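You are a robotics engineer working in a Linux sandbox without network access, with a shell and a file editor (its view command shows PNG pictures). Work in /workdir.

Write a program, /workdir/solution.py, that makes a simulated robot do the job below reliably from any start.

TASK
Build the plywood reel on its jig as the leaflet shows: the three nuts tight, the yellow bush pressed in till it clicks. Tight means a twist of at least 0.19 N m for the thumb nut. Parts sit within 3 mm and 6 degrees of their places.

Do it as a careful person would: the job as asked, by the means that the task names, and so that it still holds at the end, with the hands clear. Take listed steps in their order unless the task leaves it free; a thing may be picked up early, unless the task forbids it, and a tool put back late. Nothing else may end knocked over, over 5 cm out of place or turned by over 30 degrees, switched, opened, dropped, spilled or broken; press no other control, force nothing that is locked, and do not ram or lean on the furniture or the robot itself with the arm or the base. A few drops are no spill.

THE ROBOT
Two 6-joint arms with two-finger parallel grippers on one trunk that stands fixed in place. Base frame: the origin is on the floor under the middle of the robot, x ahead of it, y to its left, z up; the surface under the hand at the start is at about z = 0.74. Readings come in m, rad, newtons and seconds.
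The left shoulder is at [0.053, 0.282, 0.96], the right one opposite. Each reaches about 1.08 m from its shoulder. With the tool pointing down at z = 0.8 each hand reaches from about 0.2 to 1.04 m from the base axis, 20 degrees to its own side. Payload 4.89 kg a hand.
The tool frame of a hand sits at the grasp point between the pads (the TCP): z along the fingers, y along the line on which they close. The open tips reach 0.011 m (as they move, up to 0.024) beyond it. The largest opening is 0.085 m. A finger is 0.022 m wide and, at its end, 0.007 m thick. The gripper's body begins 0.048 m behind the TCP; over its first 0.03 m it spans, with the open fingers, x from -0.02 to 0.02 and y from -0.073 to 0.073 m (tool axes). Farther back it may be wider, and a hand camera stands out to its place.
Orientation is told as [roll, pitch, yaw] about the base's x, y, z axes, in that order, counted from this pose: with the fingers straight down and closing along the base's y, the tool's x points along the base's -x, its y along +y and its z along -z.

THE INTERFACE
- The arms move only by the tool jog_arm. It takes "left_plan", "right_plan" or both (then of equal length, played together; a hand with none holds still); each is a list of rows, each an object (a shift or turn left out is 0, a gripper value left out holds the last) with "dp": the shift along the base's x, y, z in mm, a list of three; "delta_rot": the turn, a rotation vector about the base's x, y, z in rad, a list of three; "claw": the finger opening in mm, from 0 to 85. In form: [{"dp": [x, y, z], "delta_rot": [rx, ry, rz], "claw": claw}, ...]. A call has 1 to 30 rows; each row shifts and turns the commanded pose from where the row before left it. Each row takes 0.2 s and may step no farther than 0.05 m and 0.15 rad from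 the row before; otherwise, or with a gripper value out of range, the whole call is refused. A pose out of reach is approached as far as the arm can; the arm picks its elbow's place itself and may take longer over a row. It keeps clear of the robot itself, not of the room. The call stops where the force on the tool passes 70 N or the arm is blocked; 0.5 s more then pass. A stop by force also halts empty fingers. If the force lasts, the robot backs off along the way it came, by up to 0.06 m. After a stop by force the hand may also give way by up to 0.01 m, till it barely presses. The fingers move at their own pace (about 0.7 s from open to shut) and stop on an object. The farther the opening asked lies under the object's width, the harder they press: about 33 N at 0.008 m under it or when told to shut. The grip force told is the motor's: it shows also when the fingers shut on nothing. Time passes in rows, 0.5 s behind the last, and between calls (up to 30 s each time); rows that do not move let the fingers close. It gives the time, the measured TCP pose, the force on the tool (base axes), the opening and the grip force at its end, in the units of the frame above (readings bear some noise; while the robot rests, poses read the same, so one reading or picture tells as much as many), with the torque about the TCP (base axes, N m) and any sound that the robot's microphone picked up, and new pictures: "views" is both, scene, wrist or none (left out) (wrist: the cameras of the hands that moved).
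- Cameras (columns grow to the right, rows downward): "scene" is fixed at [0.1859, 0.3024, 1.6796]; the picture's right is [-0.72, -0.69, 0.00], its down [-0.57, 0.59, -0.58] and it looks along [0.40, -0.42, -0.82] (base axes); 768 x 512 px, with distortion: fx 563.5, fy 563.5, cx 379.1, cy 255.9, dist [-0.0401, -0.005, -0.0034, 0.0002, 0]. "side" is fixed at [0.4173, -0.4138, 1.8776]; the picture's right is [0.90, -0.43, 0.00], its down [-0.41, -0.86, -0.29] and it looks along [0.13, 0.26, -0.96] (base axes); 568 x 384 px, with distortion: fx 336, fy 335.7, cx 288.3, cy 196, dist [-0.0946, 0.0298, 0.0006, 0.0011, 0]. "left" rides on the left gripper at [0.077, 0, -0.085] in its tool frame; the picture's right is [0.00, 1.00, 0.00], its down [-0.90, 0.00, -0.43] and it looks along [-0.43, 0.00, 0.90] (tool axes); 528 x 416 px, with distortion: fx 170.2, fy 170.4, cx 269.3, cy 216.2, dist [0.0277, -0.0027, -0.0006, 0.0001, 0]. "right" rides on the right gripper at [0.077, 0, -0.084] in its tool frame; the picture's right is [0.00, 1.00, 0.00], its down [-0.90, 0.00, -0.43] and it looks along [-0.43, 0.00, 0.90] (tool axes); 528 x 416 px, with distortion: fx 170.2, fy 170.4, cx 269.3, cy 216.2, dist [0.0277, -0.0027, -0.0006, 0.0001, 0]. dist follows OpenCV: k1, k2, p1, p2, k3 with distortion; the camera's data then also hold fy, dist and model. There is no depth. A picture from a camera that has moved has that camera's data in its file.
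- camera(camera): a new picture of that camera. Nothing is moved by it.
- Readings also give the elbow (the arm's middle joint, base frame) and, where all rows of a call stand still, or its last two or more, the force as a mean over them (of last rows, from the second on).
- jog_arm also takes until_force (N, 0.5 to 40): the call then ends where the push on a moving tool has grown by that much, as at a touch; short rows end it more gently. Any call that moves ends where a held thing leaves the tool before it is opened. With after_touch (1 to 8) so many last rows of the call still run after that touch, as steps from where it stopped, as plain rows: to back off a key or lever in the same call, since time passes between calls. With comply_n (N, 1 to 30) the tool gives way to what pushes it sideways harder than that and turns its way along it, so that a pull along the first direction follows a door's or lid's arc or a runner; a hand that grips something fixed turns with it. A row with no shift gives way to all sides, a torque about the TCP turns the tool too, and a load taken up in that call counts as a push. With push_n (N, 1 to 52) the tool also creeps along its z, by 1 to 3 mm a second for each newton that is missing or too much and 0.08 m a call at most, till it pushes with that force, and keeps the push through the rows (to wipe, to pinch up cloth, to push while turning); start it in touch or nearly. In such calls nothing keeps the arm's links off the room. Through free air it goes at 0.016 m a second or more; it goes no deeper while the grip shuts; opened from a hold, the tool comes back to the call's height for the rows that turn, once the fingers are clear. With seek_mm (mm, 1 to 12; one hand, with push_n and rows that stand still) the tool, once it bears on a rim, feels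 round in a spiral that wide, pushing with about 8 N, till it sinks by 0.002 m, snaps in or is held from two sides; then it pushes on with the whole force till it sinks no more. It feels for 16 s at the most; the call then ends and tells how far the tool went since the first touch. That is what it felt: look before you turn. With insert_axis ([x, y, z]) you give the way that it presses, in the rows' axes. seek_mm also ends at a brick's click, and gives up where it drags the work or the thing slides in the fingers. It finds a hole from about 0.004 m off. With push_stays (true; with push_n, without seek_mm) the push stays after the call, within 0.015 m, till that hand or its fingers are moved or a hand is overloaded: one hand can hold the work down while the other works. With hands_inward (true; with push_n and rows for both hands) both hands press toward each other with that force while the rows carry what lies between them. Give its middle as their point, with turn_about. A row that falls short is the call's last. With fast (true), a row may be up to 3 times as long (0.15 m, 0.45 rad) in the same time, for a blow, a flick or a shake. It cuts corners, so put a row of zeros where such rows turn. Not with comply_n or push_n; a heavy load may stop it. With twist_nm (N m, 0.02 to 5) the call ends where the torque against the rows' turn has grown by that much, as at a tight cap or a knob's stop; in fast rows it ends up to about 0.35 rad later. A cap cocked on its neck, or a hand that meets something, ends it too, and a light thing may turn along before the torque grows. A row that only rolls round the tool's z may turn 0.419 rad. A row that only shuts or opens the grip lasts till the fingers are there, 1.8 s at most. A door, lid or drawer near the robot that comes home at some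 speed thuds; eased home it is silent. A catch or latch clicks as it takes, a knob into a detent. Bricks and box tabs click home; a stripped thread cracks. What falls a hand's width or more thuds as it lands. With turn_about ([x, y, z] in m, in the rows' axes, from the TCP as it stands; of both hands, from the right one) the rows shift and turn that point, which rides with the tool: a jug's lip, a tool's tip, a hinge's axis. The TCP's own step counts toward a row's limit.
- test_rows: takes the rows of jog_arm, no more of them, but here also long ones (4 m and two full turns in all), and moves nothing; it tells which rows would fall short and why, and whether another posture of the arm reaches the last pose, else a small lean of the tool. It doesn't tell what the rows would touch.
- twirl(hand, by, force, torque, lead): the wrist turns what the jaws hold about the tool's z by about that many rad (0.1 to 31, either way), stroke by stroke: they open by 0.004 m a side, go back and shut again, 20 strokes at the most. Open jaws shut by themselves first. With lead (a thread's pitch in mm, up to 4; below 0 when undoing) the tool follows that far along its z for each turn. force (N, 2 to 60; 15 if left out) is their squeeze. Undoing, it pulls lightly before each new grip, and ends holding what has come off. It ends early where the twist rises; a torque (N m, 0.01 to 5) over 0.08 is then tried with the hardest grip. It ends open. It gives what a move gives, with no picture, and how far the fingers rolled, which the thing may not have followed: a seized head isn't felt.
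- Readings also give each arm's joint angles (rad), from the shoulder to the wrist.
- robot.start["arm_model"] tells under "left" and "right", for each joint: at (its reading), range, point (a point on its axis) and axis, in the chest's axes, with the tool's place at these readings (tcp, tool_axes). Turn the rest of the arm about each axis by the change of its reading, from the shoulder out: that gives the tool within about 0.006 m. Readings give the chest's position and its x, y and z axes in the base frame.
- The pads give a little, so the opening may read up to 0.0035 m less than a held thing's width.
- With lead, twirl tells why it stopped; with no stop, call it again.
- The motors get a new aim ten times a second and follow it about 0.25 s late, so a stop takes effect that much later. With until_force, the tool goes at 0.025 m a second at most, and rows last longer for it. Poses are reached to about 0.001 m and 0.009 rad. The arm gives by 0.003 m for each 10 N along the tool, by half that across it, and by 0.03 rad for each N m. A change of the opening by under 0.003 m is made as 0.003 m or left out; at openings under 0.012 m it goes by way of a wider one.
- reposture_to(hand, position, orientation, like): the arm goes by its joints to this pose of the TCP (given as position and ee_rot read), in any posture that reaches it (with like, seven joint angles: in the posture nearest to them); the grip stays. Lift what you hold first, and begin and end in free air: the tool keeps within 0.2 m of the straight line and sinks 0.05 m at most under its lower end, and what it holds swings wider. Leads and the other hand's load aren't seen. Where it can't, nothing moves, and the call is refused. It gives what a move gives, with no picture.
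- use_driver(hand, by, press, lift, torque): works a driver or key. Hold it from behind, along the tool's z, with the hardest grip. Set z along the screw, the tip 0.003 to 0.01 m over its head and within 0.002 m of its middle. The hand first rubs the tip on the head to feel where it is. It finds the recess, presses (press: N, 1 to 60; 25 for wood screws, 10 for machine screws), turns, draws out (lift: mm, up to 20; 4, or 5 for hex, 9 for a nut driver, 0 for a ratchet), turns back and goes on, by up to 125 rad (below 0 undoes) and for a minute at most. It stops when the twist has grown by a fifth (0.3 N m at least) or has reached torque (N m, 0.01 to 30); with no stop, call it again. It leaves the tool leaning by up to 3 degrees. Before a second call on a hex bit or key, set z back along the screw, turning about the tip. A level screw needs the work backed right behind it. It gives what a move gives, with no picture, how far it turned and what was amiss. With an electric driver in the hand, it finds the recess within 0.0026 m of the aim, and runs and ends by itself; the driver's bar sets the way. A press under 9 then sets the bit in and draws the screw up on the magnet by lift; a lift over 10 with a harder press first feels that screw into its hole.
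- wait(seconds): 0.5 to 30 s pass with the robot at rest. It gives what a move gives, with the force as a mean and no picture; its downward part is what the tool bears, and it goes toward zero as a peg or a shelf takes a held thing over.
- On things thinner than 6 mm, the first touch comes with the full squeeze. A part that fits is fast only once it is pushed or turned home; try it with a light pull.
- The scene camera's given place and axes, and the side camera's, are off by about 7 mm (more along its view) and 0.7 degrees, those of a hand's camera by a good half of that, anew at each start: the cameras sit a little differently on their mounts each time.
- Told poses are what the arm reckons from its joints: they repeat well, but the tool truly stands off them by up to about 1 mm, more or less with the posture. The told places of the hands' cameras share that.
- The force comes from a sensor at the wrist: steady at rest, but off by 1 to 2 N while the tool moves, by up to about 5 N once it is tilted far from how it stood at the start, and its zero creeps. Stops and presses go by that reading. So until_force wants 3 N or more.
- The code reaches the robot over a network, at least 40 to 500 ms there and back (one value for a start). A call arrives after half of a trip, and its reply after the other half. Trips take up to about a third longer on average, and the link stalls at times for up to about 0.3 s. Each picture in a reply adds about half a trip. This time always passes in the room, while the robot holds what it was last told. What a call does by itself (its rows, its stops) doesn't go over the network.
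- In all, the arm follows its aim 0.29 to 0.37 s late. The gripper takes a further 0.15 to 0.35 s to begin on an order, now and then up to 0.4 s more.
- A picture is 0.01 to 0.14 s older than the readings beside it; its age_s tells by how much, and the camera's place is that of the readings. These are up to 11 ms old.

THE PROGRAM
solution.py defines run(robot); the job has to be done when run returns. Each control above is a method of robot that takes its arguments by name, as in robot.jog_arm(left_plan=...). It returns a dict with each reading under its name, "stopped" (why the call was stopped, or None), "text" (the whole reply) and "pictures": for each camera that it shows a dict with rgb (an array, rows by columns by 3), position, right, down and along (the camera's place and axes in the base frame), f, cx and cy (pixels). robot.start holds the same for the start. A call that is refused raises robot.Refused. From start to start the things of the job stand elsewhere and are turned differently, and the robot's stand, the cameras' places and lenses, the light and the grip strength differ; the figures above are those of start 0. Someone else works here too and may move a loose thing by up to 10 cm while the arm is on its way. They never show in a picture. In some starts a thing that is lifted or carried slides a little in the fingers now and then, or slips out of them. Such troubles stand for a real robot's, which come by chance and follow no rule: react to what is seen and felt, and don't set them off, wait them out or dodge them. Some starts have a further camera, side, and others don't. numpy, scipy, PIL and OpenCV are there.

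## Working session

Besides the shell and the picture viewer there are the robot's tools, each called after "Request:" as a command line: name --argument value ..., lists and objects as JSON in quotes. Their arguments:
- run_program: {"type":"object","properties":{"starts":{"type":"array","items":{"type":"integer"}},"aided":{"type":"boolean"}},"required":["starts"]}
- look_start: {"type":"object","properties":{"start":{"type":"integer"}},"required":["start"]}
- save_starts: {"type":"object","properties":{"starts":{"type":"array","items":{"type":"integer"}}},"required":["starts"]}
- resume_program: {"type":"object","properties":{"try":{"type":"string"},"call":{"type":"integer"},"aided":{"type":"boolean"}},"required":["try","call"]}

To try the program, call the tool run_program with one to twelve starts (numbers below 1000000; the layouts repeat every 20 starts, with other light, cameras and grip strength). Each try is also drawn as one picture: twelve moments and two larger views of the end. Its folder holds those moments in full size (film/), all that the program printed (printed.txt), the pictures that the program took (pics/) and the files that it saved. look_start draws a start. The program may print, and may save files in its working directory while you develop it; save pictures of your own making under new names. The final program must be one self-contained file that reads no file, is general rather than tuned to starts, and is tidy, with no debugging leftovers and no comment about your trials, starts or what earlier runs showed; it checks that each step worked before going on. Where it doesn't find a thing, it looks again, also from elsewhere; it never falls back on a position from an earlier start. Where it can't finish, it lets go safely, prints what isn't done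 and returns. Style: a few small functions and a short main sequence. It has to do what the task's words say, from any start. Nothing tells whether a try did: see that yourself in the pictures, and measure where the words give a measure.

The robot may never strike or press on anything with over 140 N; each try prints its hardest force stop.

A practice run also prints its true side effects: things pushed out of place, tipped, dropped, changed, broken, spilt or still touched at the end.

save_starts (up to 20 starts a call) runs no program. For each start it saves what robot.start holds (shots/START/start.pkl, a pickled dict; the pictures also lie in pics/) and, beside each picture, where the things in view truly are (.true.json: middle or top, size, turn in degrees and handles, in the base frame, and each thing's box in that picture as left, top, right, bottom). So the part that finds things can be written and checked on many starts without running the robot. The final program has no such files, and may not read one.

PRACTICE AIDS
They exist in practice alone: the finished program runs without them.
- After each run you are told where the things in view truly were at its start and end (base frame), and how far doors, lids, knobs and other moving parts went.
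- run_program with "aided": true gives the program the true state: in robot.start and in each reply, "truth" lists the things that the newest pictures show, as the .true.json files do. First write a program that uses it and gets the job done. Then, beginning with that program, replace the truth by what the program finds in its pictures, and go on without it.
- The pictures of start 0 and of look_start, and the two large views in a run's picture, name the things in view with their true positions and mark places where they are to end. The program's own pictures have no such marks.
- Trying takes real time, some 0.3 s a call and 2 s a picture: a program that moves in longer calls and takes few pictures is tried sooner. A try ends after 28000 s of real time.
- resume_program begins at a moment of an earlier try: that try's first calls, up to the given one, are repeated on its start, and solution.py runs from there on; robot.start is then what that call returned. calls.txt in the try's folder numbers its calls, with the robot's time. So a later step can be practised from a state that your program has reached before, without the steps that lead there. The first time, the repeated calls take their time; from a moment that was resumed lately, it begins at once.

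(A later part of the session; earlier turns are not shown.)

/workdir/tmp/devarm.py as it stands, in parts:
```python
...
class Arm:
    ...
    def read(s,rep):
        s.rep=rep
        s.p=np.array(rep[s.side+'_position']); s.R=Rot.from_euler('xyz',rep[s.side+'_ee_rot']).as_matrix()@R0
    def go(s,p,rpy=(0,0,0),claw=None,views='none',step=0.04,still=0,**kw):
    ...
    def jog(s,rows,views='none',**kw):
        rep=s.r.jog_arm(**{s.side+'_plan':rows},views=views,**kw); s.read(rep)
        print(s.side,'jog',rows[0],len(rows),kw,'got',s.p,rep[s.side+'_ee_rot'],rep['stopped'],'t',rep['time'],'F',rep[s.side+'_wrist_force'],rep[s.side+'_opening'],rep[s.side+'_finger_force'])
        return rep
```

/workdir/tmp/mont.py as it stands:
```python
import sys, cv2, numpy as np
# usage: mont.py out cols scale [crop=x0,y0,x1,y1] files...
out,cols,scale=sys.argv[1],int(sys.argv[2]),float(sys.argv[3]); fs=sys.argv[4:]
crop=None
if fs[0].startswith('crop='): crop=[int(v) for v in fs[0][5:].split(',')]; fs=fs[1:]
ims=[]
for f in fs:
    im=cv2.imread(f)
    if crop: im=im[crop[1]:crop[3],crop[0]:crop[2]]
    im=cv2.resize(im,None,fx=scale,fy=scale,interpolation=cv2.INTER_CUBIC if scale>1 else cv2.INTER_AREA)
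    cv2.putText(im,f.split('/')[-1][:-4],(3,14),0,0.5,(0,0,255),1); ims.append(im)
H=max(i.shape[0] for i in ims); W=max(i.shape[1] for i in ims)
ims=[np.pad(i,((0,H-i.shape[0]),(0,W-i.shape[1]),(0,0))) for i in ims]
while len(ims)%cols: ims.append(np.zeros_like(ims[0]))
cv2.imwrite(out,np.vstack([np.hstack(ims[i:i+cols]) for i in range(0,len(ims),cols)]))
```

View /workdir/tmp/m.png

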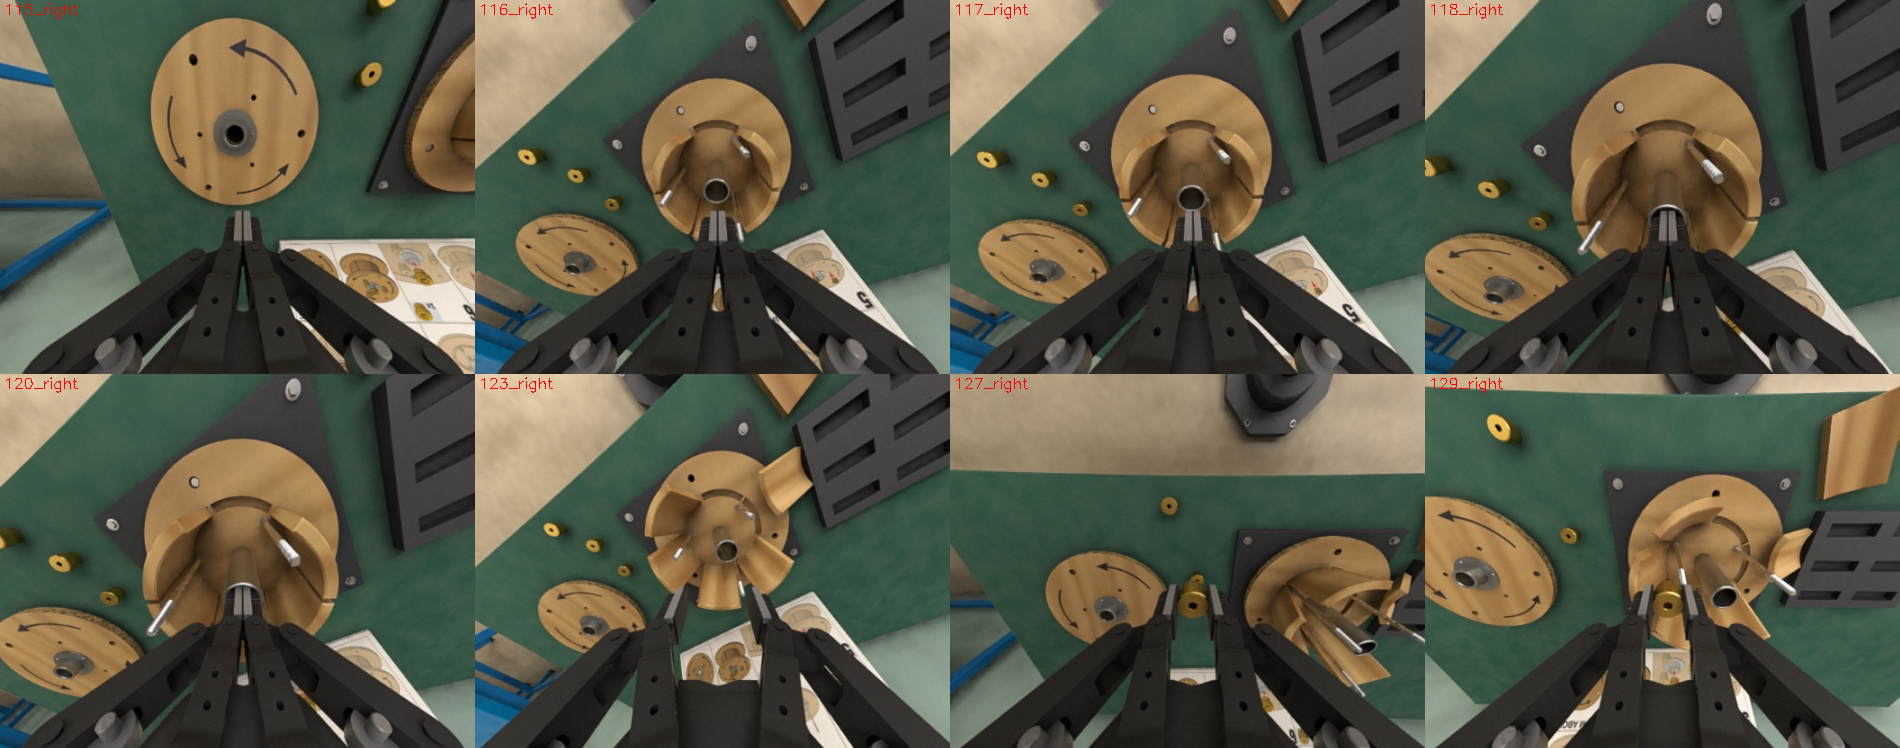

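```bash
cd /workdir
cat tmp/devarm.py > solution.py; cat >> solution.py <<'E'
def run(robot):
    L,R=Arm(robot,'left'),Arm(robot,'right')
    j=np.array([0.6745,-0.1502]); u=np.array([0.763,-0.527])
    log=[]
    def shot(a,p,rpy=(0,0,0),claw=None):
        rep=a.go(p,rpy,claw,'wrist',still=1); log.append((a.side,rep))
    def say(a): print([l for l in a.rep['text'].split('\n') if not l.startswith(('left_','right_','time','chest','left joints','right joints'))])
    def seek(a,n=12,w=3):
        rep=a.jog([{}]*2,push_n=n,seek_mm=w,views='wrist'); say(a); log.append((a.side,rep))
    def touch(a,mm,f=8):
        rep=a.jog([{'dp':[0,0,-2]}]*int(mm/2),until_force=f,views='wrist'); say(a); log.append((a.side,rep))
    def truth(name,near):
        return min((t for t in R.rep['truth'] if t['name']==name),key=lambda t:np.linalg.norm(np.array(t['centre'][:2])-near))
    try:
        for z in (1.05,0.9,0.81):
            shot(R,[*u,z],claw=60); t=truth('upper reel flange',u); print(t); u=np.array(t['centre'][:2])
        shot(R,[*u,0.781]); R.jog([{'claw':0}])
        assert R.rep['right_opening']>0.02
        shot(R,[*u,0.93])
        yaw=np.radians(-31-(t['yaw']+179))   # holes at 31,151,271 -> 0,120,240
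        shot(R,[*j,0.935],(0,0,yaw))
        assert R.rep['right_opening']>0.02
        touch(R,60)
        if R.p[2]>0.90: seek(R,15,3)
        print(truth('upper reel flange',j))
        R.jog([{}]*8,push_n=25); say(R)
        R.jog([{'claw':50}]); shot(R,[*j,0.98],(0,0,yaw)); print(truth('upper reel flange',j))
        n=np.array([0.562,-0.368])
        R.go([*n,0.98],claw=40); shot(R,[*n,0.81]); n=truth('thumb nut',n)['centre'][:2]
        R.go([*n,0.81]); R.go([*n,0.769]); R.jog([{'claw':0}]); shot(R,[*n,0.93])
        s=j+0.056*np.array([np.cos(4*np.pi/3),np.sin(4*np.pi/3)])
        shot(R,[*s,0.925]); assert R.rep['right_opening']>0.02
        touch(R,30,5); print(truth('thumb nut',s))
        seek(R,8,3); print(truth('thumb nut',s))
        for k in range(5):
            rep=robot.twirl(hand='right',by=31,force=15,torque=0.3,lead=1.0); R.read(rep); print(R.p,rep['right_ee_rot'],rep['time'],rep['right_moment'],rep['stopped']); say(R)
            R.rep=robot.camera(camera='right'); log.append(('right',R.rep)); print(truth('thumb nut',s))
            if rep['stopped']: break
        R.jog([{'claw':40}])
        shot(R,[*s,0.96])
    finally:
        pickle.dump(log,open('log.pkl','wb'))
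E
```

```text
(no output)
```

Request:
resume_program --try "runs/006_start0" --call 87 --aided true

```text
start 0: the program ran to its end; ended at 479 s after 28 calls; force stops 0; side effects: none; picture: runs/008_start0/film.png
truly, at the start (base frame, m): barrel stave middle [0.623, 0.195, 0.796], turned 0.0 degrees; barrel stave middle [0.623, 0.095, 0.796], turned 0.0 degrees; barrel stave middle [0.685, 0.195, 0.796], turned 0.0 degrees; barrel stave middle [0.685, 0.095, 0.796], turned 0.0 degrees; barrel stave middle [0.747, 0.195, 0.796], turned 0.0 degrees; barrel stave middle [0.747, 0.095, 0.796], turned 0.0 degrees; arbor tube middle [0.518, 0.24, 0.79], turned 137.0 degrees; upper reel flange middle [0.763, -0.527, 0.759], turned -179.0 degrees; thumb nut middle [0.562, -0.368, 0.75], turned 157.0 degrees; thumb nut middle [0.633, -0.359, 0.75], turned -23.0 degrees; thumb nut middle [0.502, -0.405, 0.75], turned -139.0 degrees; arbor bush middle [0.525, 0.066, 0.752], turned -97.0 degrees; lower reel flange middle [0.675, -0.15, 0.818], turned -90.0 degrees
truly, at the end (base frame, m): barrel stave middle [0.733, -0.183, 0.806], turned -29.0 degrees; barrel stave middle [0.676, -0.217, 0.806], turned -90.0 degrees; barrel stave middle [0.732, -0.117, 0.806], turned 30.0 degrees; barrel stave middle [0.619, -0.184, 0.806], turned -150.0 degrees; barrel stave middle [0.675, -0.084, 0.806], turned 91.0 degrees; barrel stave middle [0.522, 0.049, 0.752], turned 109.0 degrees; arbor tube middle [0.676, -0.15, 0.806], turned 139.0 degrees; upper reel flange middle [0.676, -0.151, 0.869], turned 150.0 degrees; thumb nut middle [0.648, -0.198, 0.878], turned 110.0 degrees; thumb nut middle [0.633, -0.359, 0.75], turned -23.0 degrees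; thumb nut middle [0.502, -0.405, 0.75], turned -139.0 degrees; arbor bush middle [0.496, 0.092, 0.757], turned -33.0 degrees; lower reel flange middle [0.676, -0.15, 0.818], turned -90.0 degrees; leaflet middle [1.021, -0.23, 0.873], turned -88.0 degrees
5 -0.1987  0.925 ] [0 0 0] got [ 0.6469 -0.1985  0.9243] [0.003, 0.002, -0.002] None t 297.1 F [0.4, -0.1, 0.4] 0.0248 32.4
right jog {'dp': [0, 0, -2]} 15 {'until_force': 5} got [ 0.6477 -0.1985  0.9026] [0.003, 0.002, -0.002] stopped in row 13 (right hand): the force on the tool changed by as much as was asked; the commanded pose now lies on the row's line, as far along as the tool got t 300.4 F [0.8, -0.5, 1.2] 0.0248 32.7
["stopped in row 13 (right hand): the force on the tool changed by as much as was asked; the commanded pose now lies on the row's line, as far along as the tool got"]
{'name': 'thumb nut', 'centre': [0.647, -0.198, 0.884], 'size': [0.025, 0.025, 0.021], 'yaw': 156.0, 'tilt': 0, 'foot_top_z': [0.874, 0.895]}
right jog {} 2 {'push_n': 8, 'seek_mm': 3} got [ 0.6486 -0.1982  0.9022] [-0.003, 0.0, 0.005] stopped in row 2 (right hand): it sank and bears again, or is held from two sides; the commanded pose is now the measured one t 306.3 F [-0.5, -0.2, 1.4] 0.0248 32.6
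['the right tool went since the first touch: [0.0011, 0.0004, -0.0002]', 'stopped in row 2 (right hand): it sank and bears again, or is held from two sides; the commanded pose is now the measured one']
{'name': 'thumb nut', 'centre': [0.648, -0.198, 0.884], 'size': [0.025, 0.025, 0.021], 'yaw': 157.0, 'tilt': 0, 'foot_top_z': [0.874, 0.895]}
[ 0.6479 -0.1982  0.8996] [-0.002, -0.005, -2.431] 374.4 [0.02, 0.12, 0.0] None
['fingers rolled: 18.151', 'strokes: 7']
{'name': 'thumb nut', 'centre': [0.648, -0.198, 0.882], 'size': [0.025, 0.025, 0.021], 'yaw': -163.0, 'tilt': 0, 'foot_top_z': [0.871, 0.892]}
[ 0.6482 -0.1983  0.897 ] [-0.016, -0.005, -2.421] 439.2 [0.06, 0.04, 0.0] None
['fingers rolled: 15.708', 'strokes: 6']
{'name': 'thumb nut', 'centre': [0.648, -0.198, 0.879], 'size': [0.025, 0.025, 0.021], 'yaw': 16.0, 'tilt': 0, 'foot_top_z': [0.869, 0.89]}
[ 0.6476 -0.1982  0.8964] [0.005, 0.019, -0.262] 476.3 [-0.05, 0.03, 0.0] the twist at the wrist rose to the torque asked for
['fingers rolled: 4.049', 'strokes: 4', 'stopped: the twist at the wrist rose to the torque asked for']
{'name': 'thumb nut', 'centre': [0.648, -0.198, 0.878], 'size': [0.025, 0.025, 0.021], 'yaw': 110.0, 'tilt': 0, 'foot_top_z': [0.868, 0.889]}
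right jog {'claw': 40} 1 {} got [ 0.6476 -0.1982  0.8963] [0.005, 0.019, -0.262] None t 478.0 F [0.2, 0.3, 0.9] 0.0403 0.1
right aim [ 0.6465 -0.1987  0.96  ] [0 0 0] got [ 0.6466 -0.1985  0.9602] [0.002, 0.0, 0.002] None t 479.4 F [0.6, -0.2, 0.2] 0.0403 0.0
```

```bash
cd /workdir; head -26 runs/008_start0/printed.txt | cut -c1-190; P=runs/008_start0/pics; python3 tmp/mont.py tmp/m.png 4 1.5 crop=114,30,414,330 $(ls $P/*_right.png | tail -n 16 | sed -n '1p;4p;5p;6p;7p;8p;10p;16p')
```

```text
right aim [ 0.763 -0.527  1.05 ] [0 0 0] got [ 0.763  -0.527   1.0498] [0.0, 0.0, 0.0] None t 262.0 F [-0.3, -0.6, 0.5] 0.0605 0.0
{'name': 'upper reel flange', 'centre': [0.763, -0.527, 0.759], 'size': [0.248, 0.248, 0.038], 'yaw': -179.0, 'tilt': 0, 'foot_top_z': [0.74, 0.778]}
right aim [ 0.763 -0.527  0.9  ] [0 0 0] got [ 0.7625 -0.5274  0.8999] [0.0, 0.0, 0.0] None t 263.8 F [0.6, 0.1, 1.2] 0.0605 0.0
{'name': 'upper reel flange', 'centre': [0.763, -0.527, 0.759], 'size': [0.248, 0.248, 0.038], 'yaw': -179.0, 'tilt': 0, 'foot_top_z': [0.74, 0.778]}
right aim [ 0.763 -0.527  0.81 ] [0 0 0] got [ 0.7641 -0.5265  0.8101] [0.0, 0.0, 0.0] None t 265.4 F [0.2, 0.0, 1.6] 0.0605 0.0
{'name': 'upper reel flange', 'centre': [0.705, -0.539, 0.759], 'size': [0.248, 0.248, 0.038], 'yaw': -179.0, 'tilt': 0, 'foot_top_z': [0.74, 0.778]}
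right aim [ 0.705 -0.539  0.781] [0 0 0] got [ 0.7046 -0.5393  0.7805] [0.0, 0.0, -0.002] None t 266.7 F [0.6, 0.1, 1.1] 0.0605 0.0
right jog {'claw': 0} 1 {} got [ 0.7048 -0.5389  0.7827] [0.0, -0.001, 0.0] None t 269.0 F [-0.5, 1.3, 5.4] 0.036 32.4
right aim [ 0.705 -0.539  0.93 ] [0 0 0] got [ 0.7043 -0.5394  0.9276] [0.0, -0.001, 0.0] None t 270.8 F [-0.7, 0.6, -4.0] 0.036 32.3
right aim [ 0.6745 -0.1502  0.935 ] [ 0.     0.    -0.541] got [ 0.6748 -0.1506  0.9351] [0.004, 0.002, -0.536] None t 273.7 F [0.1, 0.3, -4.1] 0.036 32.9
right jog {'dp': [0, 0, -2]} 30 {'until_force': 8} got [ 0.6747 -0.1504  0.8964] [0.0, 0.0, -0.535] stopped in row 23 (right hand): the force on the tool changed by as much as was asked; the
["stopped in row 23 (right hand): the force on the tool changed by as much as was asked; the commanded pose now lies on the row's line, as far along as the tool got"]
{'name': 'upper reel flange', 'centre': [0.675, -0.15, 0.869], 'size': [0.248, 0.248, 0.038], 'yaw': 150.0, 'tilt': 0, 'foot_top_z': [0.85, 0.888]}
right jog {} 8 {'push_n': 25} got [ 0.6749 -0.1504  0.8938] [0.002, -0.002, -0.538] None t 281.3 F [-4.3, -1.7, 17.9] 0.036 32.7
[]
right jog {'claw': 50} 1 {} got [ 0.6749 -0.1505  0.8939] [0.0, 0.0, -0.538] None t 283.7 F [0.4, -0.6, 1.1] 0.0505 0.1
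right aim [ 0.6745 -0.1502  0.98  ] [ 0.     0.    -0.541] got [ 0.6744 -0.1498  0.9699] [0.001, 0.0, -0.543] None t 285.4 F [0.3, 0.1, 0.5] 0.0505 0.1
{'name': 'upper reel flange', 'centre': [0.675, -0.15, 0.869], 'size': [0.248, 0.248, 0.038], 'yaw': 150.0, 'tilt': 0, 'foot_top_z': [0.85, 0.888]}
right aim [ 0.562 -0.368  0.98 ] [0 0 0] got [ 0.5618 -0.3688  0.9798] [0.002, 0.003, -0.002] None t 287.6 F [0.1, -0.2, 1.2] 0.0403 0.1
right aim [ 0.562 -0.368  0.81 ] [0 0 0] got [ 0.5616 -0.3677  0.8093] [0.0, -0.002, -0.002] None t 289.5 F [0.5, 1.2, 0.4] 0.0403 0.1
right aim [ 0.562 -0.368  0.81 ] [0 0 0] got [ 0.5615 -0.3678  0.8103] [0.0, -0.002, -0.002] None t 290.5 F [1.1, 0.6, 0.6] 0.0403 0.0
right aim [ 0.562 -0.368  0.769] [0 0 0] got [ 0.5624 -0.3685  0.7689] [-0.007, 0.005, 0.007] None t 291.6 F [0.8, 0.6, 1.6] 0.0403 0.2
right jog {'claw': 0} 1 {} got [ 0.5624 -0.3686  0.7687] [-0.007, 0.005, 0.007] None t 293.2 F [1.0, 0.2, 1.4] 0.0248 32.6
right aim [ 0.562 -0.368  0.93 ] [0 0 0] got [ 0.5616 -0.3678  0.9304] [0.003, 0.002, -0.002] None t 295.1 F [0.5, 0.4, -0.4] 0.0248 33.1
right aim [ 0.6465 -0.1987  0.925 ] [0 0 0] got [ 0.6469 -0.1985  0.9243] [0.003, 0.002, -0.002] None t 297.1 F [0.4, -0.1, 0.4] 0.0248 32.4
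right jog {'dp': [0, 0, -2]} 15 {'until_force': 5} got [ 0.6477 -0.1985  0.9026] [0.003, 0.002, -0.002] stopped in row 13 (right hand): the force on the tool changed by as much as was asked;
```

View /workdir/tmp/m.png

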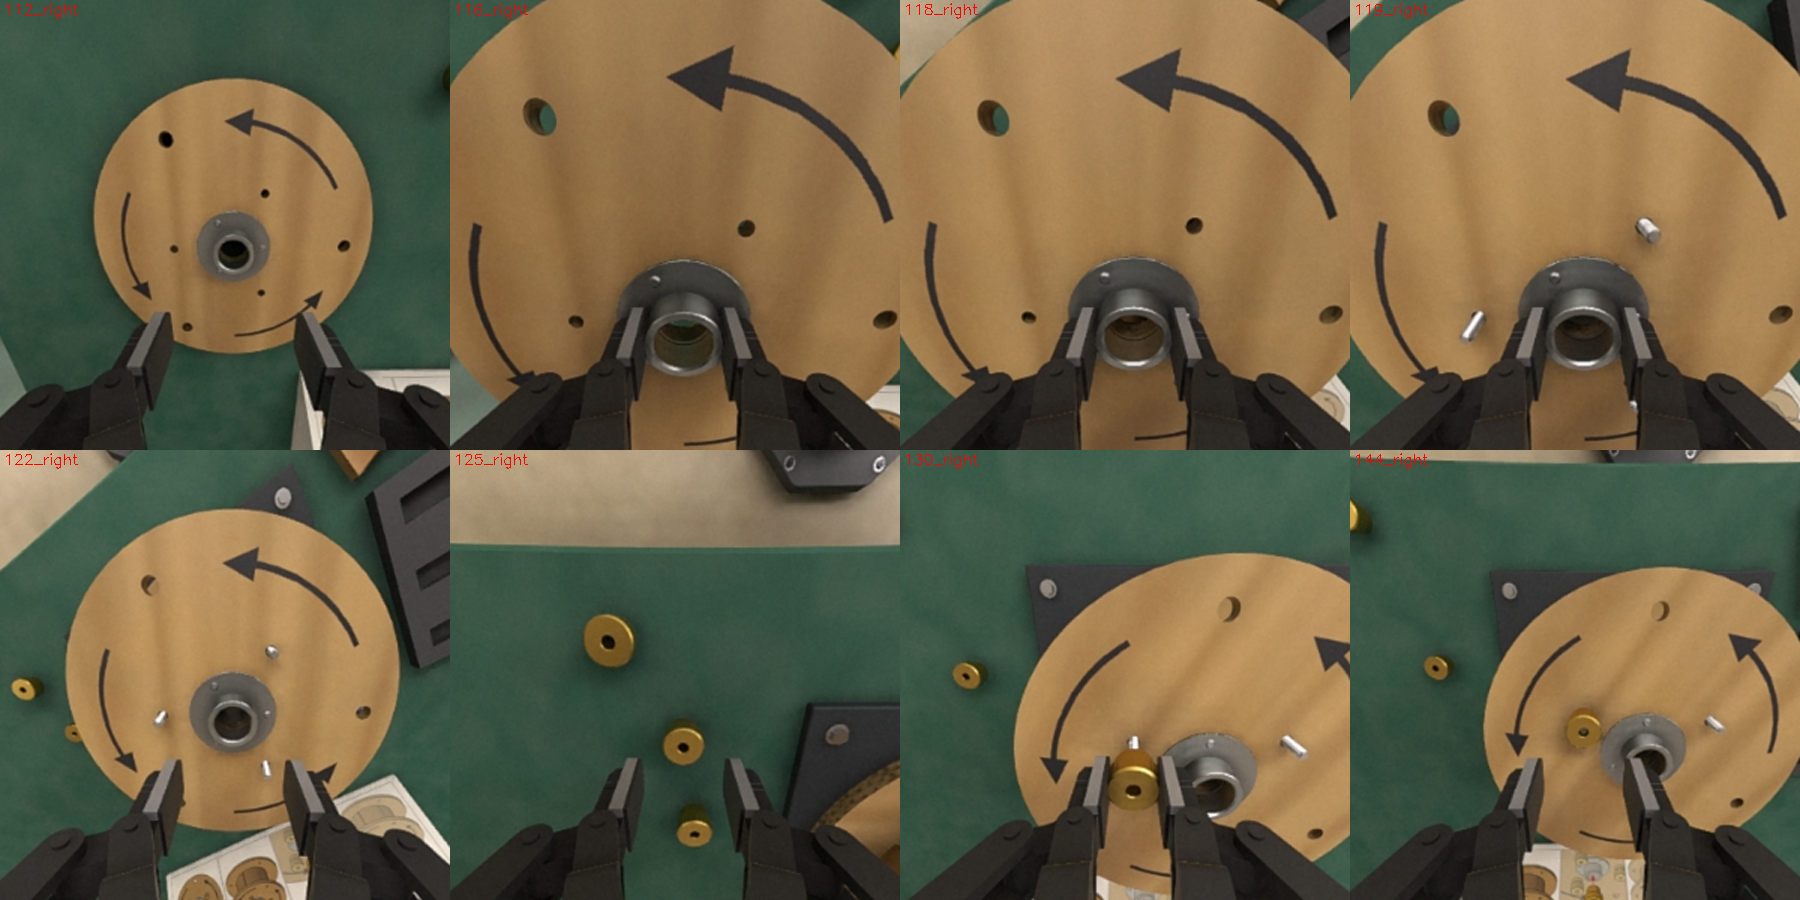

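```bash
cd /workdir
cat tmp/devarm.py > solution.py; cat >> solution.py <<'E'
def run(robot):
    T={}
    for t in robot.start['truth']: T.setdefault(t['name'],[]).append(np.array(t['centre']))
    L,R=Arm(robot,'left'),Arm(robot,'right')
    j=T['lower reel flange'][0][:2]; u=T['upper reel flange'][0][:2]
    log=[]
    def shot(tag,a,p,rpy=(0,0,0),claw=None):
        rep=a.go(p,rpy,claw,'wrist',still=1,step=0.048); log.append((tag,a.side,rep))
    def roll(tag,a,ang):
        n=int(np.ceil(abs(ang)/0.41))
        rep=a.jog([{'delta_rot':list(-a.R[:,2]*ang/n)}]*n+[{}],views='wrist'); log.append((tag,a.side,rep))
    shot('survey',L,[0.66,0.27,1.06]); shot('survey',R,[0.66,-0.33,1.06])
    for a in (R,L):
        shot('cal',a,[*j,0.99])
        shot('cal',a,[j[0]-0.05,j[1],0.93],(0,-0.3,0))
        shot('cal',a,[*j,0.92])
        roll('cal',a,-1.9); roll('cal',a,3.8); a.jog([{'delta_rot':list(a.R[:,2]*0.38)}]*5)
        if a is R:
            shot('upper',R,[*u,0.92]); shot('upper',R,[*u,0.82])
            n=T['thumb nut'][0][:2]; R.go([*n,0.92]); shot('nut',R,[*n,0.81]); R.go([*n,0.95]); R.go([0.5,-0.5,1.05])
    s=np.mean(T['barrel stave'],0)
    shot('rack',L,[s[0]+0.0,s[1],0.95]); shot('rack',L,[s[0]+0.09,s[1],0.95])
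    t=T['arbor tube'][0][:2]; shot('tube',L,[*t,0.89])
    b=T['arbor bush'][0][:2]; shot('bush',L,[*b,0.88])
    pickle.dump(log,open('log.pkl','wb'))
E
```

```text
(no output)
```

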